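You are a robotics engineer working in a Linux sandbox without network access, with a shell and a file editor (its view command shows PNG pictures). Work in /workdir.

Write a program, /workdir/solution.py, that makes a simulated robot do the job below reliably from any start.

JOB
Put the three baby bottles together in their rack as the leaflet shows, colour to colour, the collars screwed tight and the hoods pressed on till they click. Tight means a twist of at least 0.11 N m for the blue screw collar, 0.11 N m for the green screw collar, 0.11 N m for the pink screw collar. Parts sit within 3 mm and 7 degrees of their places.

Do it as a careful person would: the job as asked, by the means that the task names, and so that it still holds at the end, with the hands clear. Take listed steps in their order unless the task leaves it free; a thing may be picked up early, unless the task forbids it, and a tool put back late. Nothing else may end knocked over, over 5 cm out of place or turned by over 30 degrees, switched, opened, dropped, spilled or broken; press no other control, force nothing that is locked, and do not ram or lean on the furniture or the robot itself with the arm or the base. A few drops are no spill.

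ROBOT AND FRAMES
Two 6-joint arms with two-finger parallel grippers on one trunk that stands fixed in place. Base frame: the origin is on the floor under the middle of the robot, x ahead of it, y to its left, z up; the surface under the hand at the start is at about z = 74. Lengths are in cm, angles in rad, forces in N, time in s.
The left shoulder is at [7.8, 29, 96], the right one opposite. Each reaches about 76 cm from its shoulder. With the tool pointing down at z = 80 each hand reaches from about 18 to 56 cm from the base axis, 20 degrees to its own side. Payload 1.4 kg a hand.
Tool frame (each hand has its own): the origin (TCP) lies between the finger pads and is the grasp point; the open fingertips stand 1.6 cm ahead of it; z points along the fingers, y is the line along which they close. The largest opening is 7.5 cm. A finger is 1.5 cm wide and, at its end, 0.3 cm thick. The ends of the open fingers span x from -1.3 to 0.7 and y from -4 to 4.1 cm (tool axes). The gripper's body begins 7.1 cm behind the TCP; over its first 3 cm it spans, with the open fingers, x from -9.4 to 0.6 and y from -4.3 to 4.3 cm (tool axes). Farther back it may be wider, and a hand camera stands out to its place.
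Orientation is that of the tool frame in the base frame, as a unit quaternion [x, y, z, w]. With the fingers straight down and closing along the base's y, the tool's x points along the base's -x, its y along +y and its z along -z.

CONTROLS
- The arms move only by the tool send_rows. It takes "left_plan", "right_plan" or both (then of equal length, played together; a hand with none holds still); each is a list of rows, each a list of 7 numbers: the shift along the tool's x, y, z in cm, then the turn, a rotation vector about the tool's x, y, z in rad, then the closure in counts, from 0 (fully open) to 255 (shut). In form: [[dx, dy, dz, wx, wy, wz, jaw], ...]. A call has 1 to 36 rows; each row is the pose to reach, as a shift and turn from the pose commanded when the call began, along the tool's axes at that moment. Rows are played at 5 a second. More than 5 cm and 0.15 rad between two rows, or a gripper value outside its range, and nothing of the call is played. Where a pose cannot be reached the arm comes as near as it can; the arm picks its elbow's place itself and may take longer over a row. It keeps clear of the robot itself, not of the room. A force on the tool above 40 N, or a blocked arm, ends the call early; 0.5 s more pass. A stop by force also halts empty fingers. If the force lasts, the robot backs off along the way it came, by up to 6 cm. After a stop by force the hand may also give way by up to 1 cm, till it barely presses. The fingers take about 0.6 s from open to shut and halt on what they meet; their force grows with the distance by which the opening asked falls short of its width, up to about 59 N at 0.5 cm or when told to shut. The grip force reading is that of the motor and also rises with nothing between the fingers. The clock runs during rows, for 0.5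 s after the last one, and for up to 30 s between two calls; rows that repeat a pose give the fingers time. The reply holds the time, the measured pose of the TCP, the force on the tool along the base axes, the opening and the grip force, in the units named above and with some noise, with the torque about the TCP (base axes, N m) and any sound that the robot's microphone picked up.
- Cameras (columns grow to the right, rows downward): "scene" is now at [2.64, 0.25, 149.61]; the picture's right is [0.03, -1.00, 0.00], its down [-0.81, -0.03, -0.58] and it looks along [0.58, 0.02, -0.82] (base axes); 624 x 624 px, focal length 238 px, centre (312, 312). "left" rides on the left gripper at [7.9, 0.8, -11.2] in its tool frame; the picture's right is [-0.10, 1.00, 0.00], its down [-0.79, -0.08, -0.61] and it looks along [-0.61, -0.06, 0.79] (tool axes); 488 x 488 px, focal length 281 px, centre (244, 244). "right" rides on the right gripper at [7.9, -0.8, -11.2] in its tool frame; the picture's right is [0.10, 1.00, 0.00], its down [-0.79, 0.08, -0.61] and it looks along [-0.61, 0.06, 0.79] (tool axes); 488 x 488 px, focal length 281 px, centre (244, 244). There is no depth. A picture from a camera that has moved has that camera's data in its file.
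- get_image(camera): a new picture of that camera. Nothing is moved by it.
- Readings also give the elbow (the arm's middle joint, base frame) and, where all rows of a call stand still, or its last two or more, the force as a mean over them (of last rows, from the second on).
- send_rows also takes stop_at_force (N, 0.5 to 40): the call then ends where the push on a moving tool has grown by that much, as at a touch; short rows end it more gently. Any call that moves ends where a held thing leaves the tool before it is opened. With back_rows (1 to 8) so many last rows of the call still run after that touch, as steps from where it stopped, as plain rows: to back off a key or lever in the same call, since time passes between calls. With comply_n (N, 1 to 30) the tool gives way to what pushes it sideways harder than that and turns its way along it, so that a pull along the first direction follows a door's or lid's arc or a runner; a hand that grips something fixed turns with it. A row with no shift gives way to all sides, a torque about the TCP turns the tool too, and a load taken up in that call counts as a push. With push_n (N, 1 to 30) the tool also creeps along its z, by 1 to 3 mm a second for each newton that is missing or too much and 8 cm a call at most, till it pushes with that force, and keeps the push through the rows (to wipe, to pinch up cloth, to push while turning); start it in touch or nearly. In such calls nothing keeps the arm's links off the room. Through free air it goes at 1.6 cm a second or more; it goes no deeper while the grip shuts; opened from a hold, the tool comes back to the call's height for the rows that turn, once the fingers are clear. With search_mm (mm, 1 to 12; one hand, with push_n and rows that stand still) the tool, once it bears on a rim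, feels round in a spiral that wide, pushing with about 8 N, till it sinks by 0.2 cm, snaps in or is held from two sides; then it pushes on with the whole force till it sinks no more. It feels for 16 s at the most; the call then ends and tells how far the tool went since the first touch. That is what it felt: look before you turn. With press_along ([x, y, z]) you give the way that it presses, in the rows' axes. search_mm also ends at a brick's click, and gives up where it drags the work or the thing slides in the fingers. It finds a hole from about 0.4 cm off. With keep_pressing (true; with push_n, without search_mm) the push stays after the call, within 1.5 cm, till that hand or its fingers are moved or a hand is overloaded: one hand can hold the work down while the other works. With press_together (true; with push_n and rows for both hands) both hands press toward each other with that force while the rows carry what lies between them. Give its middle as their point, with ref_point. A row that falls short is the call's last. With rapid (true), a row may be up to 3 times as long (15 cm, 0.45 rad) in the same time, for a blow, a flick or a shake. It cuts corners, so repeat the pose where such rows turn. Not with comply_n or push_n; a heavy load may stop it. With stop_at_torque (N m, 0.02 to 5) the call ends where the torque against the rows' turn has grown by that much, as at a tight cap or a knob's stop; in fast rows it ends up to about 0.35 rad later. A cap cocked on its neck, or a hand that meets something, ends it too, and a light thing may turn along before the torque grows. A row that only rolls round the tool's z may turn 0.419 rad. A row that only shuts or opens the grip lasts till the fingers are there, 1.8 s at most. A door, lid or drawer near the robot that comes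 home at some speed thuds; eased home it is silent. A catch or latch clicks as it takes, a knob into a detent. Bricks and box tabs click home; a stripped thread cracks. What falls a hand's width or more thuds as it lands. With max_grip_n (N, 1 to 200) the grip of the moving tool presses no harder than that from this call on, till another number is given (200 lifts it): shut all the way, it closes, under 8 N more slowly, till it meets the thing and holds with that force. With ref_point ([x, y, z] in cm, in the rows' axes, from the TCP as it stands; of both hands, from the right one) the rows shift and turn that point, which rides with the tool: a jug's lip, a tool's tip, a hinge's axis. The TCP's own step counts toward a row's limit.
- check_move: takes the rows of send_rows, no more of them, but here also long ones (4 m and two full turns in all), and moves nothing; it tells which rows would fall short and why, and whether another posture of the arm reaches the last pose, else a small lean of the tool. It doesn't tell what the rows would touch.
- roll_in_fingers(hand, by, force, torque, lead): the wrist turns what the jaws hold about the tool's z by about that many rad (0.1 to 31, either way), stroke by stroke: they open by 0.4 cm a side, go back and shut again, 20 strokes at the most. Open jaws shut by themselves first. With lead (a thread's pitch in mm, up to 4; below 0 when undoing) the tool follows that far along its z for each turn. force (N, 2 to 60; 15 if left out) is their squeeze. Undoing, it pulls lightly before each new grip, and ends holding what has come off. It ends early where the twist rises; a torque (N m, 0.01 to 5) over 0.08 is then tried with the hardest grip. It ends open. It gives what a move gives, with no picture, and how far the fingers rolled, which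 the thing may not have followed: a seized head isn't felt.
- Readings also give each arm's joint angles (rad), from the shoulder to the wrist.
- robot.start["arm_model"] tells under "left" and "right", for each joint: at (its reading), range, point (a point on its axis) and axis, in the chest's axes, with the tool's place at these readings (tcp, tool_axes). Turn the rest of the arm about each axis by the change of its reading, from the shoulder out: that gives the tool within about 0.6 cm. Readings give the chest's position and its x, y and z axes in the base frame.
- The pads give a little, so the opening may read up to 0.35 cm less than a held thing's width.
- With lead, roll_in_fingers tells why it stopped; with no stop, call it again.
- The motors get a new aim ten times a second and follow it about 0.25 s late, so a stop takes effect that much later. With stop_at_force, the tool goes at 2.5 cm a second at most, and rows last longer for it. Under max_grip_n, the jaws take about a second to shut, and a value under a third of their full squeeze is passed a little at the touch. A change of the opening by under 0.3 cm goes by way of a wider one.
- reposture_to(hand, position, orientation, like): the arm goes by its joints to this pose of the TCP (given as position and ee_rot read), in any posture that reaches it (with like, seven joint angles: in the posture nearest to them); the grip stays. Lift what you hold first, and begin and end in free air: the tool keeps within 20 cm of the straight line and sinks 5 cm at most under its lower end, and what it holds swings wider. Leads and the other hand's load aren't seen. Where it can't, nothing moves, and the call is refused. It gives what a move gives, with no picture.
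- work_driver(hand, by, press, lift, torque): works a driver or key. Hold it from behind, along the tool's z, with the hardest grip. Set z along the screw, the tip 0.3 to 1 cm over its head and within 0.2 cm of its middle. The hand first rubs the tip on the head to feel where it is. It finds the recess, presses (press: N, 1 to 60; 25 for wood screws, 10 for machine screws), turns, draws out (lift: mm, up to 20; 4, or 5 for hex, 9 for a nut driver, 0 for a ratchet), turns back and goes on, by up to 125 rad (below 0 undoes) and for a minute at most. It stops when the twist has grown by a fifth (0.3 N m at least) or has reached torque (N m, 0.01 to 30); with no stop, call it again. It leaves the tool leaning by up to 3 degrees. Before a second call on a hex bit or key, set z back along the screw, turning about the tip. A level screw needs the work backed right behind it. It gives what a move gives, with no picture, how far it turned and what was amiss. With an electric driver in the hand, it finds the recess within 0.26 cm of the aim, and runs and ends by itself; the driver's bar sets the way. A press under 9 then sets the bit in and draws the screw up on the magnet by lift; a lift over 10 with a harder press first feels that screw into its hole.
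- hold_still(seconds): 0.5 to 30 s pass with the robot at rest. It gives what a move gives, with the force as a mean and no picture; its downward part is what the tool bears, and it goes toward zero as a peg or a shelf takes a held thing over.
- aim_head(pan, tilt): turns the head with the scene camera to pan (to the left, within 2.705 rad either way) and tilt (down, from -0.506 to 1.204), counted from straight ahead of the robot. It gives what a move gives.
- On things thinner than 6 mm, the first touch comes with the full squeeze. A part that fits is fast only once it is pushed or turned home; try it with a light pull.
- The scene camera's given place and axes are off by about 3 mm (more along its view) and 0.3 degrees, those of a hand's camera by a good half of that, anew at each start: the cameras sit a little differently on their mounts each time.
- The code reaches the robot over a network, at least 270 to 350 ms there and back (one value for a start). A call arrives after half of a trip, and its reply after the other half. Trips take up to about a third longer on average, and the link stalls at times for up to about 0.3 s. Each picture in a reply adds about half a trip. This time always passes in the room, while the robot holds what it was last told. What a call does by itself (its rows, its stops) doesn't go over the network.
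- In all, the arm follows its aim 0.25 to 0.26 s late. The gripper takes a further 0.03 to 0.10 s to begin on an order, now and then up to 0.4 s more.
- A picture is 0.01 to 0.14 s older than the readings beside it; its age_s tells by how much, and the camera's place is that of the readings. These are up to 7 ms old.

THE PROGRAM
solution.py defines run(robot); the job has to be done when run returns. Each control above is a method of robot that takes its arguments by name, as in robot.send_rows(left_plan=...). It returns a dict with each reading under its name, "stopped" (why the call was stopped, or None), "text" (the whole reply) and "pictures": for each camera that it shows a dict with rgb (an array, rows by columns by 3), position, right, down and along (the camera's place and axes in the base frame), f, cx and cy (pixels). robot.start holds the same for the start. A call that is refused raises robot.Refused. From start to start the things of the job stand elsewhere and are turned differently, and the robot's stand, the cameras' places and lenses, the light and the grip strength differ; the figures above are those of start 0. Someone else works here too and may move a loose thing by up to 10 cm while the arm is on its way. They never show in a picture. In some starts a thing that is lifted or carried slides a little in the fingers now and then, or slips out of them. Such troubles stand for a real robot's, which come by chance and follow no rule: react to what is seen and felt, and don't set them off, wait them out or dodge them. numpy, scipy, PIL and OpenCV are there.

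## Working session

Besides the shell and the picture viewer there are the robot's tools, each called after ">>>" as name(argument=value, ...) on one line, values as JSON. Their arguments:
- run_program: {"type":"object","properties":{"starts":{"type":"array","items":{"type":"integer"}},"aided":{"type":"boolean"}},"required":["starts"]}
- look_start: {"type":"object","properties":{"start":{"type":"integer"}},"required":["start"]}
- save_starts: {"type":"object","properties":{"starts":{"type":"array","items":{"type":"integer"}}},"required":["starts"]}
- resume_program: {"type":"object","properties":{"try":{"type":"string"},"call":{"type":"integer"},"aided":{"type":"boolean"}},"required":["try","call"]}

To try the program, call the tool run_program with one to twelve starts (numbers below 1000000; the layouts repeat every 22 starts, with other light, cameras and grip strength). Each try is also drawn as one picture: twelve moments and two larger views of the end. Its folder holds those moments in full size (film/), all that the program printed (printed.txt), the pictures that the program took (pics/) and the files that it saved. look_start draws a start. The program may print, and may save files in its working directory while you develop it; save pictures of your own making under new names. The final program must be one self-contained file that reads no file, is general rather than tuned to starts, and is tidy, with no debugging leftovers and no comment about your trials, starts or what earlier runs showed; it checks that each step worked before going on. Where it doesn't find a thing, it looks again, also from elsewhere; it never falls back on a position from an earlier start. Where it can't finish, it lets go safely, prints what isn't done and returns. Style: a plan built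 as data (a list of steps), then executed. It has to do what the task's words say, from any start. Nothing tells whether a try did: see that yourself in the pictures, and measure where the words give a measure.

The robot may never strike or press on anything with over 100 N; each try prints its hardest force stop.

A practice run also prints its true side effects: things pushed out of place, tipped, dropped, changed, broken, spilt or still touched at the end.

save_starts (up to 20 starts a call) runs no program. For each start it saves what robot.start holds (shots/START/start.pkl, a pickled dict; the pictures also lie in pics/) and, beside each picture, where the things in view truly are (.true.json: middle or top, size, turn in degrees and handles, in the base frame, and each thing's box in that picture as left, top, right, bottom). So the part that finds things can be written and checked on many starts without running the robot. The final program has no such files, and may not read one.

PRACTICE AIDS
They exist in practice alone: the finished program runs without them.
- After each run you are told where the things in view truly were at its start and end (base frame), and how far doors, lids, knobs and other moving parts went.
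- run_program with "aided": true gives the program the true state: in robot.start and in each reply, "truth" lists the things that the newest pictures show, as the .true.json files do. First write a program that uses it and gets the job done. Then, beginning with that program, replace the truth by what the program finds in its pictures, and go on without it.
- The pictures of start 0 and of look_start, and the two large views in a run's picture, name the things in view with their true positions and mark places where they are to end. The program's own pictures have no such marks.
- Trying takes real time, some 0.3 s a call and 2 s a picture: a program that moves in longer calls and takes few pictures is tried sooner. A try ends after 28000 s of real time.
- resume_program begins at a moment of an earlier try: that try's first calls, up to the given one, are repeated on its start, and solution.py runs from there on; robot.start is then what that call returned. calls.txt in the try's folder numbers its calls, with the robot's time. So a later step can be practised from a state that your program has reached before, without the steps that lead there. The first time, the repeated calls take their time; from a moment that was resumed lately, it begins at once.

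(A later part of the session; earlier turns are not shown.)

```bash
cd /workdir && cat src/40_fit.py src/45_find.py
```

```text
class Fit:
    """Brings the estimate into line with one picture."""

    def __init__(self, view, things, estimate):
        self.view, self.estimate = view, estimate
        self.things = [thing for thing in things if thing.holder in (None, view.arm)]
        self.total = np.zeros(len(estimate.cov))
        self.information = np.zeros_like(estimate.cov)
        self.support, self.count, self.outlines = Counter(), Counter(), {}
        self.random = np.random.default_rng(0)
        self.trace()

    def trace(self, things=None):
        for thing in things or self.things:
            self.outlines[thing] = self.view.outline(thing, self.things)

    def edges(self, thing):
        points, tangents, tints = self.outlines[thing]
        pose = thing.pose()
        return apply(pose, points), tangents @ axes(pose).T, tints

    def nudge(self, d):
        self.total = self.total + d
        self.estimate.nudge(d)
        self.view.locate()

    def search(self, cov, pixels_at, normals, tints, blurs=(5, 2.5, 1.3)):
        """The displacement, drawn from cov, under which edges agree best with the picture."""
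        values, vectors = np.linalg.eigh(cov)
        root = vectors * np.sqrt(np.maximum(values, 0))
        spread = norm(pixels_at(root.T) - pixels_at(np.zeros((1, 6)))).mean(1)
        best = np.zeros((1, 6))
        for k, blur in enumerate(blurs):
            if blur > 1.5 * spread.max() and k < len(blurs) - 1:
                continue
            first = len(best) == 1
            count = int(np.clip(25 * np.prod(1 + 1.5 * spread / blur), 100, 2500)) if first else 400
            noise = self.random.normal(size=(count, 6)) * (1.3 if first else np.minimum(0.7, 0.8 * blur / (spread + 1e-9)))
            trial = np.vstack([best, best[np.arange(count) % len(best)] + noise])
            score = np.concatenate([self.view.agreement(pixels_at(part @ root.T), normals, tints, blur).mean(1)
                                    for part in np.array_split(trial, 1 + count // 400)])
            best = trial[np.argsort((trial ** 2).sum(1) * 0.004 / blur - score)[:8]]
        return root @ best[0]

    def take(self, item, link, d):
        """Nudge everything as is likeliest if link @ item's error is d."""
        block = self.estimate.blocks[item]
        cross = self.estimate.cov[:, block] @ link.T
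        self.nudge(cross @ np.linalg.solve(link @ cross[block], d))

    def find_hand(self, leave_out=()):
        view = self.view
        found = [self.edges(thing) for thing in self.things if not thing.holder and thing not in leave_out]
        points, tangents, tints = (column[::1 + len(column) // 350] for column in map(np.vstack, zip(*found)))
        if len(points) > 20:
            link, camera = view.arm.error_map(view.q), view.given @ view.mount.offset
            d = self.search(link @ self.estimate.of(view.arm) @ link.T, lambda d: view.project(points, displaced(view.tool, d) @ camera),
                            view.normals(points, tangents)[1], tints)
            self.take(view.arm, link, d)
            self.trace()

    def find_thing(self, thing):
        points, _, tints = self.outlines[thing]
        if len(points) > 8:
            parent = self.view.tool if thing.holder else np.eye(4)
            d = self.search(self.estimate.of(thing), lambda d: self.view.project(apply(parent @ displaced(thing.local, d), points)),
                            self.view.normals(*self.edges(thing)[:2])[1], tints)
            self.take(thing, np.eye(6), d)
            self.trace([thing])

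    def measure(self, thing, points, tangents, tints, reach):
        """Normal equations from the edges of one thing (None: the fingers)."""
        view, blocks = self.view, self.estimate.blocks
        pixels, normals = view.normals(points, tangents)
        miss, strength = view.find_edges(pixels, normals, tints, reach)
        pull = np.c_[normals * view.f, -(normals * (pixels - view.centre)).sum(1)] @ axes(view.pose).T
        pull /= ((points - view.eye) @ view.pose[:3, 2])[:, None]

        def about(origin, frame=np.eye(4)):
            return np.c_[pull @ axes(frame), np.cross(points - origin, pull) @ axes(frame)]

        columns = {view.mount: -about(view.eye, view.tool @ view.given)}
        if thing:
            columns[thing] = about(pos(thing.pose()), view.tool if thing.holder else np.eye(4))
            if view.arm and not thing.holder:
                columns[view.arm] = -about(pos(view.tool)) @ view.arm.error_map(view.q)
        self.support[thing], self.count[thing] = ((abs(miss) < 1.2) & (strength > 0.025)).mean(), len(miss)
        weight = (strength > 0.02) / (1 + (miss / (0.3 * reach)) ** 2) ** 2 * min(1, 40 / len(miss)) / 0.6 ** 2
        J = np.hstack(list(columns.values()))
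        return np.r_[tuple(blocks[item] for item in columns)], J.T @ (J * weight[:, None]), J.T @ (weight * miss)

    def refine(self, reaches, leave_out=(), least=0.0):
        view, cov = self.view, self.estimate.cov
        for reach in reaches:
            found = [(thing, *self.edges(thing)) for thing in self.things if thing not in leave_out]
            if view.arm and not view.arm.held and view.width > 2.2:
                points, tangents = along_line(FINGER_OUTLINE, 0.2)
                found.append((None, apply(view.tool, finger_points(points, view.width)), finger_points(tangents, 0) @ axes(view.tool).T,
                              np.zeros((2 * len(points), 2))))
            self.information, slope = np.zeros_like(cov), np.zeros(len(cov))
            for thing, points, tangents, tints in found:
                if len(points) >= 6:
                    index, information, pull = self.measure(thing, points, tangents, tints, reach)
                    if self.support[thing] >= least:
                        self.information[np.ix_(index, index)] += information
                        slope[index] += pull
            total = cov @ np.linalg.solve(np.eye(len(cov)) + self.information @ cov, slope + self.information @ self.total)
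            self.nudge(total - self.total)

    def quality(self):
        """The share of the expected edges that were found."""
        seen = [thing for thing in self.things if not thing.holder]
        return (10 + sum(self.support[thing] * self.count[thing] for thing in seen)) / (10 + sum(self.count[thing] for thing in seen))

    def commit(self):
        cov = self.estimate.cov
        cov = cov @ np.linalg.inv(np.eye(len(cov)) + self.information @ cov)
        self.estimate.cov = (cov + cov.T) / 2
# ---------------------------------------------------------------------------
# Finding the furniture and the loose parts in pictures.
# ---------------------------------------------------------------------------

RING_PITCH, POST_PITCH = 9.3, 9.5

# The ways in which a part can rest: the tilt of its axis (degrees) and how unlikely that is.
STANCES = {
    "bottle": [(0, 0), (90, 0.02), (180, 0.05)],
    "tube": [(78.5, 0), (180, 0.05)],
    "insert": [(0, 0), (180, 0.01), (85, 0.04)],
    "teat": [(0, 0), (106, 0.04)],
    "collar": [(0, 0), (180, 0.04), (90, 0.04)],
    "hood": [(0, 0), (180, 0.07), (90, 0.06)],
}


def find_flat(view, thing, span, turn_span=0.1):
    """Slide and turn a piece of furniture, within these spans, to where the picture shows it best."""
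    for blur, step, turn in ((2.5, 1.0, 0.07), (1.3, 0.4, 0.025), (0.7, 0.15, 0.008)):
        points, tangents, tints = view.outline(thing, spacing=3)
        normals = view.normals(apply(thing.local, points), tangents @ axes(thing.local).T)[1]
        steps, turns = (size * np.arange(-round(limit / size), round(limit / size) + 1) for size, limit in ((step, span), (turn, turn_span)))
        poses = displaced(thing.local, grid(steps, steps, [0], [0], [0], turns))
        scores = np.concatenate([view.agreement(view.project(apply(part, points)), normals, tints, blur).mean(1)
                                 for part in np.array_split(poses, 1 + len(poses) // 400)])
        thing.local, span, turn_span = poses[scores.argmax()], 2 * step, turn
    return scores.max()


def floor_under(points, furniture):
    """The height of the table, or of the board or plate on it, under each point."""
    floor = np.full(points.shape[:-1], TABLE)
    for thing in furniture:
        inside = (abs(apply(inv(thing.local), points)[..., :2]) < thing.shape.half[:2]).all(-1)
        floor[inside] = TABLE + thing.shape.height
    return floor


def rested(shape, poses, furniture):
    """The poses, raised or lowered till the shape just touches the floor."""
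    points = apply(poses, np.vstack([shape.rims, shape.skin]))
    return shift(0, 0, (floor_under(points, furniture) - points[..., 2]).max(-1)) @ poses


def stance_poses(kind):
    """Every resting attitude of a part, with its ball at the origin, and how unlikely each is."""
    rows = np.array([(heading, rad(tilt), odds) for tilt, odds in STANCES[kind]
                     for heading in np.linspace(0, 2 * np.pi, 24 if 0 < tilt < 180 else 1, endpoint=False)])
    return rot(2, rows[:, 0]) @ rot(1, rows[:, 1]) @ shift(0, 0, -SHAPES[kind].ball[0]), rows[:, 2]


class Finder:
    """Looks for loose parts in a few pictures; known things hide what lies behind them."""

    def __init__(self, views, furniture, known, spots):
        self.views, self.furniture, self.known = views, furniture, list(known)
        self.spots = spots + UP * (floor_under(spots, furniture) - spots[:, 2])[:, None]
        self.random = np.random.default_rng(0)

    def blobs(self, thing, height):
        """How much a ball of the thing's tint seems to float at this height over each spot."""
        centres, tints = self.spots + height * UP, thing.pieces[0].tints
        tint = tints[BAND if thing.shape.band else BODY].astype("f4")
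        turns = np.linspace(0, 2 * np.pi, 12, endpoint=False)
        normals = np.stack([np.cos(turns), np.sin(turns)], 1)
        total, weights = np.zeros(len(centres)), np.full(len(centres), 2.0)
        for view in self.views:
            shown = np.flatnonzero(view.shows(centres))
            if len(shown):
                scale, pixels = view.scale(centres[shown]), view.project(centres[shown])[:, None]
                rim = thing.shape.ball[1] * scale[:, None, None] * normals
                like = likeness(norm(view.blurred(2.5)[1] - tint), tint).astype("f4")
                filled = sum(share * view.sample(like, pixels + part * rim) for part, share in ((0.45, 0.35), (0.8, 0.35), (1.4, -0.7)))
                rimmed = view.agreement(pixels + rim, normals, tints[BODY], view.blur_for(centres[shown].mean(0), 0.2 * thing.shape.ball[1]))
                total[shown] += np.minimum(scale, 8) * (filled + rimmed).mean(1)
                weights[shown] += np.minimum(scale, 8)
        return total / weights

    def witnesses(self, point):
        """The pictures that show a point best."""
        around = point + grid([-2, 2], [-2, 2], [0])
        worth = [(view.shows(around) & ~view.hidden(around, self.known)).mean() ** 2 * min(view.scale(point), 10) for view in self.views]
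        return [self.views[k] for k in np.argsort(worth)[::-1][:3] if worth[k] > 0.2 * max(worth)]

    def scores(self, thing, poses, views, length, slide=0):
        """The mean agreement of the thing's edges at each of some poses close to its own."""
        total, count = np.zeros(len(poses)), 12.0
        for view in views:
            points, tangents, tints = view.outline(thing, self.known, 3.0 if length < 0.3 else 4.5)
            if len(points):
                normals = view.normals(apply(thing.local, points), tangents @ axes(thing.local).T)[1]
                slides = grid(*[np.arange(-slide, slide + 1)] * 2) * 0.08 * view.scale(thing.middle())
                pixels = view.project(apply(poses, points)) + slides[:, None, None]
                weights = np.where(tints.any(1), 1, 0.5)
                total += (view.agreement(pixels, normals, tints, view.blur_for(thing.middle(), length)) @ weights).max(0)
                count += weights.sum()
        return total / count

    def polish(self, thing, views):
        """Shift and tilt a thing on the floor till it fits best; it prefers to lie low."""
        centre = shift(0, 0, thing.shape.ball[0])
        for size, length in ((1, 0.35), (0.6, 0.35), (0.5, 0.18), (0.25, 0.18)):
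            moves = self.random.normal(size=(90, 6)) * size * [0.4, 0.4, 0, 0.12, 0.12, 0.1] * np.minimum(np.arange(90), 1)[:, None]
            moves[::2, 3:5] = 0
            poses = rested(thing.shape, displaced(thing.local @ centre, moves) @ inv(centre), self.furniture)
            thing.local = poses[(self.scores(thing, poses, views, length) - 0.12 * pos(poses @ centre)[:, 2]).argmax()]
        return self.score(thing, views)

    def score(self, thing, views):
        return self.scores(thing, thing.local[None], views, 0.15, slide=3)[0]

    def taken(self, points, radius):
        """Whether a ball of this radius at each point would sit in a known thing."""
        taken = np.zeros(points.shape[:-1], bool)
        for thing in self.known:
            for piece in thing.pieces:
                if isinstance(piece.shape, Lathe):
                    height, size = piece.shape.ball or (2.0, piece.shape.radius)
                    taken |= norm(points - pos(thing.pose() @ piece.offset @ shift(0, 0, height))) < 0.7 * (size + radius)
        return taken

    def best_at(self, kind, colour, centres):
        """The best fit of a part whose ball is about over the centre given for each of its stances, with its score."""
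        views, trials = self.witnesses(centres.mean(0) + 2 * UP), []
        for attitude, odds, centre in zip(*stance_poses(kind), centres):
            thing = Thing(kind, rested(SHAPES[kind], shift(centre) @ attitude, self.furniture), colour)
            poses = shift(grid(*[np.arange(-2, 3) * 0.2 * thing.shape.ball[1]] * 2, [0])) @ thing.local
            scores = self.scores(thing, poses, views, 0.35)
            thing.local = poses[scores.argmax()]
            trials.append((scores.max() - odds, odds, thing))
        trials = sorted(trials, key=lambda trial: -trial[0])[:4]
        return max(((self.polish(thing, views) - odds, thing) for score, odds, thing in trials if score >= trials[0][0] - 0.08),
                   key=lambda trial: trial[0])

    def band_fits(self, thing):
        """Whether the thing's band, if it has one, shows the thing's own colour."""
        if not thing.shape.band:
            return True
        points, tint = apply(thing.local, Lathe.circles([(thing.shape.radius + 0.02, np.mean(thing.shape.band))], 0.4)), np.zeros(2)
        for view in self.witnesses(thing.middle()):
            tint += (view.shows(points) & ~view.hidden(points, self.known + [thing])) @ view.sample(view.tones, view.project(points))[:, 1:]
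        return thing.colour == max(COLOURS, key=lambda colour: unit(np.array(TINTS[colour])) @ tint)

    def find(self, kind, colour, count=1, least=0.36):
        """Up to count parts of one sort."""
        probe, trials = Thing(kind, np.eye(4), colour), []
        heights = np.round(-apply(stance_poses(kind)[0], probe.shape.rims)[..., 2].min(1) * 2) / 2
        maps = {height: self.blobs(probe, height) * ~self.taken(self.spots + height * UP, probe.shape.ball[1]) for height in set(heights)}
        best = np.max(list(maps.values()), 0)
        for _ in range(6 + 4 * count):
            if best.max() < 0.05 or sum(score > 0.58 for score, _ in trials) >= count:
                break
            near = np.flatnonzero(norm((self.spots - self.spots[best.argmax()])[:, :2]) < 2.5)
            best[near] = 0
            score, thing = self.best_at(kind, colour, self.spots[[near[maps[height][near].argmax()] for height in heights]])
            ball = thing.point(thing.shape.ball[0])
            rivals = [trial for trial in trials if norm(trial[1].point(thing.shape.ball[0]) - ball) < 1.5 * thing.shape.ball[1]
                      or norm(trial[1].middle() - thing.middle()) < 2]
            if score > max([least] + [rival for rival, _ in rivals]) and not self.taken(ball, thing.shape.ball[1]) and self.band_fits(thing):
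                trials = [trial for trial in trials if trial not in rivals] + [(score, thing)]
        trials.sort(key=lambda trial: -trial[0])
        self.known += [thing for _, thing in trials[:count]]
        return [thing for _, thing in trials[:count]]
```

```bash
cd /workdir && cat src/50_arm.py src/60_world.py
```

```text
# ---------------------------------------------------------------------------
# An arm: where its tool truly is, and how to move it in spite of its friction.
# ---------------------------------------------------------------------------

ERROR_SPREAD = np.r_[rad([0.7, 4, 5, 5, 1.0, 3.5]), [0.2] * 15, [0.15] * 3, [rad(0.5)] * 3]
STIFFNESS = np.array([72, 72, 72, 17.5, 9, 9.0])
OPEN = 7.5
SUBSETS = grid(*[(0, 1)] * 6)


class Arm:
    def __init__(self, robot, name, side):
        self.robot, self.name, self.side = robot, name, side
        self.base = np.array([6.0, 30.0 * side, 96.0])
        self.error = np.zeros(len(ERROR_SPREAD))
        self.mount = Mount()
        self.held, self.gripped, self.doubt = None, 0.0, 0.0
        self.jaw, self.adrift, self.clicked = 0, False, False
        self.read(robot.start)
        self.seen_at = self.q
        self.command = self.q
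        self.heading, self.extra_lead = np.zeros(6), np.zeros((2, 6))
        self.spheres = np.vstack([HAND_SPHERES, [8.4, 0.8 * side, -11.9, 1.75]])
        self.extremes = np.vstack([grid([0.7, -0.8], [-0.38, 0.38], [1.6], [0]), grid([-9], [-3.6, 3.6], [-6.4], [1.1]), self.spheres[-1]])

    def read(self, reply):
        pose = shift(reply[self.name + "_position"])
        pose[:3, :3] = Rotation.from_quat(reply[self.name + "_ee_rot"]).as_matrix()
        self.q = backward(self.base, pose)[0]
        self.width = reply[self.name + "_grip_width"]
        self.force = np.array(reply[self.name + "_wrist_force"])
        self.torque = np.array(reply[self.name + "_wrist_torque"])
        self.clicked |= "click" in reply["text"]

    # The tool's true pose follows from offsets of the joints, a smooth field and a local rest.

    def error_prior(self):
        """The offsets of the joints mostly turn the tool: in the usual posture they shift it little."""
        cov = np.diag(ERROR_SPREAD ** 2)
        link = np.pad(jacobian(self.base, np.array([0, 0.3, 1.75, 1.05, 0, 0]))[:3], ((0, 0), (0, len(cov) - 6)))
        return cov - cov @ link.T @ np.linalg.solve(link @ cov @ link.T + 0.4 ** 2 * np.eye(3), link @ cov)

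    def field(self, q):
        M = np.zeros(q.shape[:-1] + (6, len(ERROR_SPREAD) - 6))
        terms = [1 + 0 * q[..., 0], q[..., 0] + 0.3 * self.side, 2 * (q[..., 1:4].sum(-1) - 2.6), q[..., 4], q[..., 2] - 1.4]
        M[..., :3, :-6] = np.concatenate([axes(rot(2, q[..., 0])) * term[..., None, None] for term in terms], -1)
        M[..., -6:] = np.eye(6)
        return M

    def error_map(self, q):
        return np.concatenate([jacobian(self.base, q + self.error[:6]), self.field(q)], -1)

    def nudge(self, d):
        self.error = self.error + d

    def age(self, estimate):
        """The local rest holds only near the posture where it was seen."""
        moved = difference(forward(self.base, self.seen_at), forward(self.base, self.q))
        keep = np.ones(len(self.error))
        keep[-6:] = np.exp(-(0.3 + norm(moved[:3]) + 20 * norm(moved[3:])) / 25)
        self.error = self.error * keep
        estimate.loosen(self, ERROR_SPREAD * np.sqrt(1 - keep ** 2), keep)
        self.seen_at = self.q

    def tool(self, q=None):
        q = self.q if q is None else q
        return displaced(forward(self.base, q + self.error[:6]), self.field(q) @ self.error[6:])

    def solve(self, T):
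        """The joint readings at which the tool truly is at T, and their margin."""
        q, margin = backward(self.base, T)
        for _ in range(2):
            q, margin = backward(self.base, displaced(T, -self.field(q) @ self.error[6:]))
            q = q - self.error[:6]
        return q, np.minimum(margin, slack(q))

    def links(self, q):
        """Spheres along the upper arm, the forearm and the wrist."""
        joints = skeleton(self.base, q + self.error[:6])
        spots = [(0, 0.6, 4.5), (0, 0.8, 4.5), (0, 1, 6.5), (1, 0.2, 6.5), (1, 0.4, 5.5), (1, 0.6, 5), (1, 0.8, 4.5), (1, 1, 5), (2, 0.6, 4.5), (2, 1, 4)]
        return np.stack([joints[..., k, :] * (1 - t) + joints[..., k + 1, :] * t for k, t, _ in spots], -2), np.array([r for *_, r in spots])

    def send(self, commands, jaws=None, **options):
        """Play commanded joint angles."""
        jaws = [self.jaw] * len(commands) if jaws is None else jaws
        rows, last = [], self.command
        for q, jaw in zip(np.clip(commands, JOINT_LOW + [0, 0, 0.3, 0, 0, 0], JOINT_HIGH), jaws):
            step = difference(forward(self.base, last), forward(self.base, q))
            pieces = int(max(norm(step[:3]) / 4.6, norm(step[3:]) / 0.14)) + 1
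            rows += [(last + (q - last) * k / pieces, jaw) for k in range(1, pieces + 1)]
            last = q
        for start in range(0, len(rows), 36):
            joints, jaws = zip(*rows[start:start + 36])
            steps = inv(forward(self.base, self.command)) @ forward(self.base, np.array(joints))
            plan = np.c_[pos(steps), turn_vector(axes(steps)), jaws].tolist()
            reply = self.robot.send_rows(**{self.name + "_plan": plan}, **options)
            self.read(reply)
            self.command, self.jaw = joints[-1], jaws[-1]
            if reply["stopped"] or "short by" in reply["text"]:
                self.command, self.heading, self.adrift = self.q, np.zeros(6), True
                raise Trouble(f"the {self.name} arm was stopped: {reply['stopped'] or 'out of reach'}")

    def anchor(self):
        """After a stop the robot's command is known only roughly: set it anew."""
        if self.adrift:
            pose, self.command, self.adrift = forward(self.base, self.q), self.q, False
            self.read(self.robot.reposture_to(hand=self.name, position=pos(pose).tolist(), orientation=Rotation.from_matrix(axes(pose)).as_quat().tolist()))

    def lead(self, q, heading):
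        """How far ahead of each joint its command has to be for it to slide that way (0: to stay put)."""
        reach = norm(skeleton(0, q)[:, :2])
        friction = np.array([5.6, max(14, 0.68 * reach[2]), 17, 12.5 + 0.8 * abs(reach[3] - reach[2]), 11 + 6 * abs(q[4]), 13.3])
        sag = np.array([0, -2.5, -4, 0.5, 0, 0])
        back, ahead = self.extra_lead
        return (sag + heading * friction) / 1000 + (back * (1 - heading) + ahead * (1 + heading)) / 2

    def load(self, q, force):
        """How far beyond q the command has to lie for the TCP to push with this force."""
        return np.asarray(force) @ jacobian(self.base, q + self.error[:6])[..., :3, :] / 100 / STIFFNESS

    def follow(self, path, load=0.0, jaws=None, rest=1, free=True):
        """Move so that the readings follow path, and learn what lead the joints turned out to need."""
        before, last, commands = self.q, self.q, []
        if abs(path[-1] - before).max() > 0.25:
            self.extra_lead *= 0.6
        driven = np.zeros(6, bool)
        for q in path:
            moving = abs(q - last) > 0.0004
            self.heading, last, driven = np.where(moving, np.sign(q - last), self.heading), np.where(moving, q, last), driven | moving
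            commands.append(q + self.lead(q, self.heading * np.where(driven, 1, 0.4)))
        commands = list(np.array(commands) + load)
        self.send(commands + commands[-1:] * rest, None if jaws is None else list(jaws) + list(jaws[-1:]) * rest)
        if free:
            gain = 0.8 if abs(path[-1] - before).max() < 0.25 else 0.3
            self.extra_lead[(self.heading > 0).astype(int), np.arange(6)] += gain * driven * np.clip(path[-1] - self.q, -0.015, 0.015)
            self.extra_lead = np.clip(self.extra_lead, -0.025, 0.025)

    def joint_path(self, waypoints):
        """Rows through joint waypoints, easing in and out."""
        waypoints = np.vstack([self.q, waypoints])
        dense = np.vstack([np.linspace(a, b, 12, endpoint=False) for a, b in zip(waypoints[:-1], waypoints[1:])] + [waypoints[-1:]])
        poses = forward(self.base, dense)
        steps = difference(poses[:-1], poses[1:])
        length = np.r_[0, np.cumsum(np.maximum(norm(steps[:, :3]) / 4.2, norm(steps[:, 3:]) / 0.125) + 1e-6)]
        pace = np.ones(int(length[-1]) + 2)
        pace[[0, -1]] = 0.5
        marks = np.cumsum(pace) / pace.sum() * length[-1]
        return np.stack([np.interp(marks, length, column) for column in dense.T], 1)

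    def straight(self, goal, step=1.0):
        """Joint readings along the straight way from the tool's pose to goal, slowing down at the end."""
        start = self.tool()
        d = difference(start, goal)
        pace = np.r_[np.ones(int(max(norm(d[:3]) / step, norm(d[3:]) / 0.1)) + 1), 0.55, 0.2]
        path, margin = self.solve(displaced(start, d * (np.cumsum(pace) / pace.sum())[:, None]))
        if margin.min() < 0:
            raise Trouble("the way is out of reach")
        return path

    def withdraw(self, way):
        """Shift the tool by way, or by as much of that as is within reach."""
        path, margin = self.solve(shift(np.linspace(0, 1, 3 + int(norm(way) / 1.2))[1:, None] * way) @ self.tool())
        path = path[np.cumprod(margin > 0.02) > 0]
        if len(path):
            self.follow(path)

    def settle(self, goal, tolerance=0.08, height=0.15, tries=4, point=(0, 0, 0), free=True):
        """Creep up on goal with as few joints, and as few reversals, as will bring a point of the tool there."""
        weights = 1 / np.array([tolerance, tolerance, height, rad(2), rad(2), rad(5)])
        for _ in range(tries):
            here = self.tool() @ shift(point)
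            miss = weights * difference(here, goal @ shift(point))
            if norm(miss) < 1:
                break
            J = weights[:, None] * difference(here, self.tool(self.q + 1e-4 * np.eye(6)) @ shift(point)).T / 1e-4
            parts = J * SUBSETS[:, None]
            moves = np.linalg.solve(np.swapaxes(parts, 1, 2) @ parts + 300 * np.eye(6), (miss @ parts)[..., None])[..., 0]
            scatter = np.array([1, 1.6, 1.6, 1.6, 1.5, 1.5]) / 1000 * SUBSETS * np.where(moves * self.heading > 0, 1, 1.7)
            cost = norm(miss - moves @ J.T) ** 2 + scatter ** 2 @ (J ** 2).sum(0)
            cost[slack(self.q + moves) < 0.02] = np.inf
            if not SUBSETS[cost.argmin()].any():
                break
            self.follow(self.q + moves[cost.argmin()] * np.array([[0.5], [0.85], [1]]), rest=0, free=free)
        return difference(self.tool() @ shift(point), goal @ shift(point))

    def jaw_for(self, width):
        return float(np.clip(255 * (1 - (width - 0.05) / OPEN), 0, 255))

    def close(self, force):
        """Shut the fingers on whatever lies between them."""
        self.send([self.command] * 2, [255] * 2, max_grip_n=force)

    def open(self, width):
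        """Open the fingers where the hand stands; the robot then takes the measured pose for its command."""
        self.send([self.q])
        self.command = self.q
        self.heading = np.zeros(6)
        self.send([self.command] * 2, [self.jaw_for(width)] * 2)
# ---------------------------------------------------------------------------
# The world: the things, the room round them and ways that keep clear of both.
# ---------------------------------------------------------------------------

PLATFORM = Thing("platform", shift(3.5, 0, 60), pieces=[Piece(Slab(25, 88, 30))])
ON_TABLE = np.array([1, 1, 0.02, 0.003, 0.003, 0.02])
FAR = 4.0


class World:
    def __init__(self, robot):
        self.robot = robot
        self.estimate = Estimate()
        self.arms = [Arm(robot, "left", 1), Arm(robot, "right", -1)]
        self.head = Mount()
        self.things, self.furniture, self.room, self.walls = [], [], [PLATFORM], []
        self.random = np.random.default_rng(0)
        self.estimate.reset(self.head, np.r_[0.3, 0.3, 0.4, rad([0.3] * 3)])
        for arm in self.arms:
            self.estimate.reset(arm, arm.error_prior())
            self.estimate.reset(arm.mount, np.r_[[0.15] * 3, rad([0.17] * 3)])

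    def add(self, thing, spread):
        self.things.append(thing)
        self.estimate.reset(thing, thing.scatter(spread))
        return thing

    def loosen(self, thing, spread):
        self.estimate.loosen(thing, thing.scatter(spread))

    def furnish(self, view):
        """Find the rack, the two boards and the leaflet, and fence off the side wall; whether the rack was seen."""
        rings = [Piece(RING, (0, (1 - k) * RING_PITCH, 0), colour) for k, colour in enumerate(COLOURS)]
        rack = Thing("rack", shift(48, 0, TABLE), pieces=[Piece(PLATE)] + rings)
        if find_flat(view, rack, 26) < 0.2:
            return False
        self.rack = self.add(rack, 0.3 * ON_TABLE)
        self.furniture = [rack]
        for side in (1, -1):
            posts = [Piece(POST, (k * POST_PITCH, 0, 0)) for k in (-1, 0, 1) if side > 0]
            board = Thing("board", rack.local @ shift(0, 30 * side, 0), pieces=[Piece(BOARD, body="board")] + posts)
            if find_flat(view, board, 10) > 0.2:
                self.furniture.append(self.add(board, 0.3 * ON_TABLE))
        fit = Fit(view, self.things, self.estimate)
        fit.refine((2, 2))
        fit.commit()
        self.walls = [(np.array([0, -1.0, 0]), -rack.local[1, 3] - 63)]
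        self.leaflet = Thing("leaflet", rack.local @ shift(19.5, 0, 0.2) @ rot(1, rad(-61)) @ shift(15, 0, 0), pieces=[Piece(LEAFLET)])
        find_flat(view, self.leaflet, 18, 0.35)
        self.room.append(self.leaflet)
        return True

    def spots(self, step, margin=0):
        """Points all over the table round the furniture, but for those behind the leaflet."""
        spots = apply(self.rack.local, grid(np.arange(-24 - 2 * margin, 35 + margin, step), np.arange(-62 - 4 * margin, 62 + 3 * margin, step), [0]))
        behind = apply(inv(self.leaflet.local), spots)
        return spots[(behind[:, 0] < -LEAFLET.half[0] - 0.5) | (abs(behind[:, 1]) > LEAFLET.half[1] + 1)]

    def other(self, arm):
        return self.arms[arm is self.arms[0]]

    def view(self, arm=None):
        name = arm.name if arm else "scene"
        picture = self.robot.get_image(camera=name)["pictures"][name]
        if arm:
            arm.age(self.estimate)
        return View(picture, arm.mount if arm else self.head, arm)

    def align(self, view, loose):
        """Fit a hand's picture; things whose places are vague are searched for on their own."""
        fit = Fit(view, self.things, self.estimate)
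        vague = [thing for thing in fit.things if thing in loose or (thing.kind in SHAPES and len(fit.outlines[thing][0]) > 12 and
                 np.trace(self.estimate.of(thing)[:3, :3]) * view.scale(thing.middle()) ** 2 > 16)]
        fit.find_hand()
        fit.refine((4, 3), leave_out=vague)
        for thing in vague:
            fit.find_thing(thing)
        fit.refine((3, 3))
        fit.trace()
        fit.refine((2, 2), least=0.3)
        return fit

    def look(self, arm, loose=()):
        """Take a picture and correct the estimate by it. After a poor match the hand is searched for more widely."""
        view = self.view(arm)
        fit = self.align(view, loose)
        if fit.quality() < 0.55:
            found, cov = fit.total, self.estimate.cov.copy()
            fit.nudge(-found)
            self.estimate.loosen(arm, 0.5 * arm.error_prior() + np.diag(np.r_[np.zeros(21), [0.4] * 3, [0.02] * 3] ** 2))
            wider = self.align(view, loose)
            if wider.quality() > fit.quality() + 0.12:
                fit = wider
            else:
                wider.nudge(-wider.total)
                self.estimate.cov = cov
                fit.nudge(found)
        fit.commit()
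        return fit

    def clearances(self, arm, q, width, held=None, ignore=()):
        """Gaps (cm) at the postures q: a column for the floor and one for each obstacle near; held are points in the tool's frame."""
        fingers = finger_points(FINGER_POINTS, width)
        hand = np.vstack([fingers, arm.spheres[:, :3]] + ([] if held is None else [held]))
        centres, sizes = arm.links(q)
        points = np.concatenate([apply(arm.tool(q), hand), centres], 1)
        radii = np.r_[np.zeros(len(fingers)), arm.spheres[:, 3], np.zeros(len(hand) - len(fingers) - len(arm.spheres)), sizes]
        gaps = [(points[..., 2] - TABLE - radii).min(1)]
        gaps += [(points @ normal - offset - radii).min(1) for normal, offset in self.walls]
        low, high = points.min((0, 1)), points.max((0, 1))
        for thing in self.things + self.room:
            if thing.holder or thing in ignore:
                continue
            gap = np.full(len(q), FAR)
            for piece in thing.pieces:
                shape, pose = piece.shape, thing.pose() @ piece.offset
                middle = apply(pose, shape.middle[None])[0]
                box = (abs(axes(pose)) @ shape.half if isinstance(shape, Slab) else shape.reach) + FAR
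                if (middle + box + 6.5 > low).all() and (middle - box - 6.5 < high).all():
                    which, point = np.nonzero(abs(points[..., 2] - middle[2]) - radii < np.max(box * UP))
                    near = (abs(points[which, point] - middle) - radii[point, None] < box).all(1)
                    which, point = which[near], point[near]
                    column = gaps[0] if thing in self.furniture and piece is thing.pieces[0] else gap
                    np.minimum.at(column, which, shape.distance(apply(inv(pose), points[which, point])) - radii[point])
            if gap.min() < FAR:
                gaps.append(gap)
        return np.minimum(np.stack(gaps, 1), FAR)

    def apart(self, arm, q):
        """The gap between an arm at the postures q and the other arm."""
        def bulk(arm, q):
            centres, sizes = arm.links(q)
            hand = apply(forward(arm.base, q), np.array([[0, 0, -1], [-4.4, 0, -7], [-4.4, 0, -14], [7, 0, -12]]))
            return np.concatenate([centres, hand], -2), np.r_[sizes, 5, 7, 4, 3.5]

        (mine, r), (theirs, s) = bulk(arm, q), bulk(self.other(arm), self.other(arm).q)
        return (norm(mine[:, :, None] - theirs) - r[:, None] - s).min((1, 2))

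    def route(self, arm, goal, width):
        """Joint waypoints to goal that keep the arm and what it holds clear of everything."""
        held = apply(arm.held.local, arm.held.shape.skin) if arm.held else None
        ends = self.clearances(arm, np.array([arm.q, goal]), width, held).min(1)

        def shortfall(way):
            way = np.vstack([arm.q, way])
            counts = [int(abs((b - a) * [60, 50, 45, 25, 20, 12]).sum() / 2.5) + 2 for a, b in zip(way[:-1], way[1:])]
            q = np.vstack([np.linspace(a, b, n) for a, b, n in zip(way[:-1], way[1:], counts)])
            tcp = pos(forward(arm.base, q))
            needed = np.minimum(2.5, np.minimum(ends[0] + 0.2 * norm(tcp - tcp[0]), ends[1] + 0.2 * norm(tcp - tcp[-1])) - 0.25)
            gaps = np.minimum(self.clearances(arm, q, width, held).min(1), self.apart(arm, q) - 1)
            return max((needed - gaps).max(), 0)

        def raised(q, height):
            lifted, margin = arm.solve(shift(0, 0, height) @ arm.tool(q))
            return lifted if margin > 0.05 else q - height / 55 * np.array([0, 1, 0, 0, 0, 0])

        ways = [[goal]]
        for a, b in sorted(grid([0, 4, 8, 13, 19], [0, 4, 8, 13, 19]).tolist(), key=sum)[1:]:
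            ways.append([raised(arm.q, a)] * (a > 0) + [raised(goal, b)] * (b > 0) + [goal])
        for _ in range(40):
            a, b = raised(arm.q, self.random.uniform(3, 15)), raised(goal, self.random.uniform(3, 15))
            via = (a + b) / 2 + self.random.normal(size=6) * [0.15, 0.3, 0.3, 0.3, 0.3, 0.5] - [0, 0.25, 0, 0, 0, 0]
            ways.append([a, np.clip(via, JOINT_LOW + [0, 0.1, 0.6, 0.1, 0.1, 0.1], JOINT_HIGH - 0.1), b, goal])
        tried = []
        for way in ways:
            tried.append(shortfall(way))
            if tried[-1] == 0:
                return way
        if min(tried) > 0.7:
            raise Trouble("no free way was found")
        return ways[int(np.argmin(tried))]

    def travel(self, arm, goal, width=None):
        """Go to a posture (or a pose of the tool) by a free way, the fingers opening to width meanwhile."""
        if goal.ndim == 2:
            goal, margin = arm.solve(goal)
            if margin < 0:
                raise Trouble("the place is out of reach")
        arm.anchor()
        path = arm.joint_path(self.route(arm, goal, max(arm.width, width or 0)))
        jaws = None if width is None else [arm.jaw] * (len(path) // 3) + [arm.jaw_for(width)] * (len(path) - len(path) // 3)
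        arm.follow(path, jaws=jaws)

    def park(self, arm):
        posture = np.array([0.1 * arm.side, -0.45, 1.55, 1.35, 0, 0])
        if abs(arm.q - posture).max() > 0.1:
            self.travel(arm, posture)

    def peer(self, arm, target, far, lean, turn):
        """Look at a point from about this distance, lean and side (degrees); None if no free posture does."""
        choices = grid(np.arange(-20, 71, 5), np.arange(-60, 61, 15), far * np.array([0.85, 1, 1.15]))
        out, camera = target - arm.base, np.array([7.9, 0.8 * arm.side, -11.2])
        tools = (shift(target) @ rot(2, np.arctan2(out[1], out[0]) + rad(choices[:, 1])) @ rot(1, np.pi - rad(choices[:, 0]))
                 @ shift(-camera - choices[:, 2:] * unit(np.array([-0.3, -0.03 * arm.side, 0.95]))))
        q, margin = arm.solve(tools)
        order = np.argsort(abs(choices - [lean, turn, far]) @ [1, 0.7, 115 / far])
        for k in order[(margin[order] > 0.1) & (tools[order, 2, 3] > TABLE + 10)]:
            if self.clearances(arm, q[k:k + 1], OPEN).min() > 3.5 and self.apart(arm, q[k:k + 1])[0] > 3:
                self.travel(arm, q[k], OPEN)
                return self.look(arm)

    def attach(self, arm, thing, spread):
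        thing.local, thing.holder, arm.held, arm.gripped = inv(arm.tool()) @ thing.local, arm, thing, arm.width
        self.estimate.reset(thing, thing.scatter(spread))

    def detach(self, arm, pose, spread):
        thing = arm.held
        thing.local, thing.holder, arm.held = pose, None, None
        self.estimate.reset(thing, thing.scatter(spread))
```

```bash
cd /workdir && cat src/70_planner.py
```

```text
# ---------------------------------------------------------------------------
# Choosing how to take a part to its seat: at once, or by way of free spots where it is gripped anew.
# ---------------------------------------------------------------------------

# Where a part may be pinched: a height on its axis, how far ahead of the TCP that point lies, the width there and a cost.
PINCHES = {
    "bottle": [(6.4, 0.3, 5.1, 0), (9.3, 0.7, 4.2, 0.6), (2.5, 0.3, 5.08, 1.5)],
    "tube": [(7.8, 0.5, 4.02, 0), (7.8, 1.0, 4.02, 0.6), (4.2, 0.9, 0.82, 1.5), (4.2, 1.3, 0.82, 2.5), (2.4, 1.2, 0.82, 3)],
    "insert": [(1.75, 1.05, 2.22, 0), (1.9, 1.3, 2.22, 1.5), (1.1, 1.05, 2.22, 0.3), (-0.05, 1.05, 1.8, 1.5)],
    "teat": [(1.7, 0.8, 3.14, 0), (2.2, 1.2, 3.14, 1.5), (4.1, 1.2, 1.15, 3)],
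    "collar": [(1.45, 0.7, 5.06, 0), (0.8, 0.7, 5.06, 0.5), (2.0, 1.3, 5.06, 2), (2.6, 1.6, 4.28, 4), (2.6, 2.3, 4.28, 6)],
    "hood": [(2.4, 0.4, 4.93, 0), (3.3, 1.3, 4.85, 2), (3.3, 1.9, 4.8, 4), (3.1, 2.4, 4.7, 6)],
}
LEANS = rad(np.sort(np.r_[np.arange(-174, 181, 6), 57, 63]))
SPINS = rad(np.arange(0, 360, 7.5))
PAD = np.array([p for p in grid(np.linspace(-5.5, 0.7, 63), [0], np.linspace(-3.5, 1.6, 35)) if p[0] > 0.92 * p[2] - 2.28])

# Where the hand halts and looks on the way to a seat (back from it, above it), and from how high a part may be let fall into it.
STATIONS = {
    "bottle": [(0, 4.8), (0, 2.4)],
    "tube": [(6, 10.5), (0, 9.6), (0, 4.0)],
    "insert": [(0, 3.4), (0, 1.25)],
    "teat": [(0, 4.3), (0, 2.2)],
    "collar": [(0, 7.5), (0, 2.6)],
    "hood": [(0, 6.4), (0, 1.4)],
}
FALLS = {"bottle": 0, "tube": 2.4, "insert": 0.3, "teat": 0.3, "collar": 0, "hood": 0}
RELAY_COST, TOUCHING, SPARE, LIFT = 3.0, 0.12, 1.2, 4.0

Leg = namedtuple("Leg", "arm grip width doubt target rest fall final")


def crowding(gaps):
    return np.where(gaps < TOUCHING, np.inf, 3 * np.maximum(1.2 - gaps, 0) ** 2)


def opening(width):
    return np.minimum(OPEN, width + SPARE)


def pinch_pose(height, ahead, lean):
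    return shift(0, 0, height) @ rot(1, np.pi - lean) @ shift(0, 0, -ahead)


def approach(tools, points):
    """The shifts by which each tool pose is drawn back, between its own z and straight up, till it is clear of the points."""
    x, z = tools[..., :3, 0], tools[..., :3, 2]
    way = unit(x * x[..., 2:] + z * (z[..., 2:] - 1))
    return way * (3.5 + (way @ points.T).max(-1) - (way * pos(tools)).sum(-1))[..., None]


def over_seat(tools, back, height):
    return shift(height * UP - back * unit(tools[..., :3, 2] * [1, 1, 0])) @ tools


def effort(arm, tools):
    """Postures for a stack of rows of tool poses, and what each column of them costs, obstacles aside."""
    q, margin = arm.solve(tools)
    margin, tilt = margin.min(0), np.arccos(-tools[0, :, 2, 2].clip(-1, 1))
    cost = 60 * np.maximum(0.25 - margin, 0) ** 2 + 0.5 * tilt ** 2 + 0.1 * (q[0, :, 4:] ** 2).sum(1) + 4 * tools[0, :, 2, 1] ** 2
    return q, np.where(margin > 0.04, cost, np.inf)


def hindrance(world, arm, q, width, ignore):
    """What the obstacles add to the cost of each column of postures."""
    gaps = world.clearances(arm, q.reshape(-1, 6), width, ignore=ignore).reshape(q.shape[:2] + (-1,)).min(0)
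    return crowding(gaps[:, 1:]).sum(1) + np.where(gaps[:, 0] < TOUCHING, np.inf, 0)


class Holds:
    """The ways to pinch a part, each the tool's pose on it but for a spin about its axis; a held part's own comes last."""

    def __init__(self, thing):
        shape, count = thing.shape, len(LEANS)
        height, ahead, self.widths, self.costs = np.repeat(PINCHES[thing.kind], count, 0).T
        self.poses = pinch_pose(height, ahead, np.resize(LEANS, len(height)))
        misfit = abs(2 * shape.breadth(apply(self.poses, PAD)).max(1) - self.widths)
        body = (shape.distance(apply(self.poses, HAND_SPHERES[:, :3])) - HAND_SPHERES[:, 3]).min(1)
        self.costs = np.where((misfit < 0.16) & (body > 0.6), self.costs, np.inf)
        if thing.holder:
            thing.local = thing.local @ rot(2, -np.arctan2(thing.local[1, 0], thing.local[1, 1]))
            self.own = len(self.poses) + abs(LEANS).argmin()
            self.poses = np.vstack([self.poses, shift(shape.middle) @ rot(1, LEANS) @ shift(-shape.middle) @ inv(thing.local)])
            self.widths = np.r_[self.widths, np.full(count, thing.holder.width + 0.1)]
            self.costs = np.r_[self.costs, np.where(LEANS == 0, thing.holder.doubt, np.inf)]
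        # A squat part may be set down somewhat tilted; the tool then stands as for a neighbouring lean.
        index = np.arange(len(self.poses))[:, None]
        steps = np.arange(-3, 4) if shape.height < 6 else np.arange(-1, 2)
        self.tilted = index - index % count + (index + steps) % count
        self.tilt_costs = 0.2 * steps ** 2


class Site:
    """A pose that a part has or might be given, and what each hold costs there: first a bound, then in full."""

    def __init__(self, planner, pose, toll=np.inf, falls=None):
        self.planner, self.pose, self.toll, self.falls = planner, pose, toll, falls
        self.points = apply(pose, planner.thing.shape.rims[::3])
        holds, world = planner.holds, planner.world
        tools = pose @ rot(2, SPINS) @ holds.poses[:, None]
        self.bounds = np.full((2,) + tools.shape[:2], np.inf)
        useful = np.isfinite(holds.costs[holds.tilted]).any(1) if falls is None else np.isfinite(holds.costs + falls)
        hold, spin = np.nonzero(useful[:, None] & (tools[..., 2, 2] < 0.25) & (abs(tools[..., 2, 1]) < 0.8))
        for k, arm in enumerate(world.arms):
            poses = self.stages(tools[hold, spin], hold)[[0, -1]]
            spread = np.outer(opening(holds.widths[hold]) / 2, np.sign(arm.extremes[:, 1]) * (arm.extremes[:, 2] > 0))
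            tips = apply(poses[0], arm.extremes[:, :3] + spread[..., None] * [0, 1, 0])
            gap = (tips[..., 2] - arm.extremes[:, 3] - floor_under(tips, world.furniture)).min(1)
            able = (gap > TOUCHING) & (backward(arm.base, poses[0])[1] > -0.2)
            if able.any():
                self.bounds[k, hold[able], spin[able]] = effort(arm, poses[:, able])[1] + crowding(gap[able] + 0.3)
        if falls is not None:
            self.bounds += (holds.costs + falls)[:, None]
        self.costs, self.spins = self.bounds.min(2), {}
        self.price_putting()

    def stages(self, tools, hold):
        """The tool's poses on the way in and out, the lowest first."""
        if self.falls is None:
            back = approach(tools, self.points)
            return shift(np.array([0 * back, 0.2 * back, 0.5 * back, LIFT * UP + 0 * back, back])) @ tools
        heights = [(0, self.falls[hold, None]), (0, 1.5 + self.falls[hold, None])] + STATIONS[self.planner.thing.kind][::-1]
        return np.array([over_seat(tools, back, height) for back, height in heights])

    def price_putting(self):
        holds = self.planner.holds
        self.put_costs = self.toll + (self.costs if self.falls is not None else (self.costs[:, holds.tilted] + holds.tilt_costs).min(2))

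    def examine(self, k, hold):
        """The full cost of one hold by one arm."""
        if (k, hold) not in self.spins:
            planner, spins = self.planner, np.flatnonzero(np.isfinite(self.bounds[k, hold]))
            arm, ignore = planner.world.arms[k], [planner.thing] + planner.stack * (self.falls is not None)
            q = arm.solve(self.stages(self.pose @ rot(2, SPINS[spins]) @ planner.holds.poses[hold], np.full(len(spins), hold)))[0]
            costs = self.bounds[k, hold, spins] + hindrance(planner.world, arm, q, opening(planner.holds.widths[hold]), ignore)
            self.costs[k, hold], self.spins[k, hold] = costs.min(), SPINS[spins[costs.argmin()]]
            self.price_putting()
        return self.costs[k, hold]


class Planner:
    """Finds the cheapest chain of grips that takes a thing to its seat on a stack."""

    def __init__(self, world, thing, seat, stack):
        self.world, self.thing, self.stack, self.holds = world, thing, stack, Holds(thing)
        if not thing.holder:
            thing.local = along(pos(thing.local), thing.local[:3, 2])
        self.sites = [Site(self, seat, 0, self.falls(seat)), Site(self, thing.pose())]
        if thing.holder:
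            start, own = self.sites[1], (world.arms.index(thing.holder), self.holds.own)
            start.costs[:] = np.inf
            start.costs[own] = start.spins[own] = 0

    def falls(self, seat):
        """From how high each hold has to let the thing fall, so that the hand stays off the stack."""
        limit, holds = FALLS[self.thing.kind], self.holds
        heights = np.linspace(limit, 0, 1 + int(limit / 0.1))
        fingers = apply(holds.poses @ shift(0, holds.widths / 2, 0), FINGER_POINTS)
        hand = np.concatenate([fingers, apply(holds.poses, self.world.arms[0].spheres[:, :3])], 1)
        radii = np.r_[np.zeros(len(FINGER_POINTS)), self.world.arms[0].spheres[:, 3] + 0.4]
        falls, clear = np.full(len(hand), np.inf), np.ones(len(hand), bool)
        for height in heights:
            for other in self.stack:
                clear &= (other.distance(apply(shift(0, 0, height) @ seat, hand)) - radii).min(1) > TOUCHING
            falls[clear] = height
        return falls

    def add_relays(self):
        """For each way in which the thing could be laid down, add a few level spots with room round them."""
        world, thing, shape = self.world, self.thing, self.thing.shape
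        spots = world.spots(1.5, margin=-4)
        others = cKDTree(np.vstack([apply(other.pose() @ piece.offset, piece.shape.rims)[:, :2] for other in world.things
                                    if other is not thing for piece in other.pieces if isinstance(piece.shape, Lathe)]))
        wishes = np.vstack([pos(world.rack.local) + grid([-12], [0, 13, -13, 30, -30], [0]), pos(world.rack.local) + grid([4], [30, -30], [0]),
                            thing.middle()])
        stands = thing.pose()[2, 2] > 0.8 and thing.kind != "tube" and not thing.holder
        for tilt, odds in STANCES[thing.kind]:
            if tilt == 180 or (tilt and stands):
                continue
            for heading in rad(np.arange(0, 360 if tilt else 1, 30)):
                attitude = rot(2, heading) @ rot(1, rad(tilt)) @ shift(-shape.middle)
                foot = spots[:, None] + apply(attitude, shape.rims[::1 + len(shape.rims) // 30]) * [1.15, 1.15, 0]
                level = np.flatnonzero(np.ptp(floor_under(foot, world.furniture), axis=1) == 0)
                room = np.minimum(others.query(foot[level, :, :2])[0], world.leaflet.distance(foot[level])).min(1)
                worth = np.where(room > 1.5, np.minimum(room, 7), -np.inf) - 0.3 * norm(spots[level] - wishes[:, None])
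                for best in set(worth.argmax(1)) if np.isfinite(worth).any() else ():
                    self.sites.append(Site(self, rested(shape, shift(spots[level[best]]) @ attitude, world.furniture), RELAY_COST + 50 * odds))

    def shortest(self):
        """The chain that is cheapest by what is known so far, as (site, arm, hold, next site) for each leg."""
        take, put = np.array([site.costs for site in self.sites]) + self.holds.costs, np.array([site.put_costs for site in self.sites])
        onward, rounds = np.r_[0, np.full(len(take) - 1, np.inf)], []
        for _ in range(4 if len(take) > 2 else 1):
            after = put + onward[:, None, None]
            rounds.append((take + after.min(0), after))
            onward = np.r_[0, rounds[-1][0][1:].min((1, 2))]
        site, chain = 1, []
        for total, after in rounds[::-1]:
            if site:
                k, hold = np.unravel_index(total[site].argmin(), total[site].shape)
                chain.append((self.sites[site], k, hold, self.sites[site := after[:, k, hold].argmin()]))
        return onward[1], chain

    def price(self, site, k, hold, goal):
        """The full cost of a leg, and the leg as it would be carried out."""
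        holds, final = self.holds, goal.falls is not None
        tilt = len(holds.tilt_costs) // 2 if final else (goal.costs[k, holds.tilted[hold]] + holds.tilt_costs).argmin()
        last = holds.tilted[hold, tilt]
        cost = site.examine(k, hold) + holds.costs[hold] + goal.toll + goal.examine(k, last) + holds.tilt_costs[tilt]
        target = rot(2, goal.spins[k, last]) @ holds.poses[last] @ inv(holds.poses[hold])
        return cost, Leg(self.world.arms[k], rot(2, site.spins[k, hold]) @ holds.poses[hold], holds.widths[hold], holds.costs[hold],
                         target if final else rested(self.thing.shape, goal.pose @ target, self.world.furniture), goal.pose,
                         goal.falls[hold] if final else 0.05, final)

    def cheapest(self):
        """The cost and the legs of a chain that is as good as the best."""
        best = np.inf, []
        while True:
            bound, chain = self.shortest()
            if bound >= best[0] * 0.93 - 0.2:
                return best
            costs, legs = zip(*[self.price(*link) for link in chain])
            if sum(costs) < best[0]:
                best = sum(costs), legs

    def first_leg(self):
        cost, legs = self.cheapest()
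        if cost > 7:
            self.add_relays()
            cost, legs = self.cheapest()
        if not legs:
            raise Trouble(f"no grip takes the {self.thing} to its seat")
        return legs[0]

    def aside(self):
        """A leg that sets the held thing down on a free spot."""
        self.add_relays()
        start, own = self.sites[1], (self.world.arms.index(self.thing.holder), self.holds.own)
        goals = sorted((site for site in self.sites[2:] if np.isfinite(site.put_costs[own])), key=lambda site: site.put_costs[own])
        cost, leg = min((self.price(start, *own, goal) for goal in goals[:20]), key=lambda priced: priced[0], default=(np.inf, None))
        if np.isinf(cost):
            raise Trouble(f"there is no place to set the {self.thing} down")
        return leg
```

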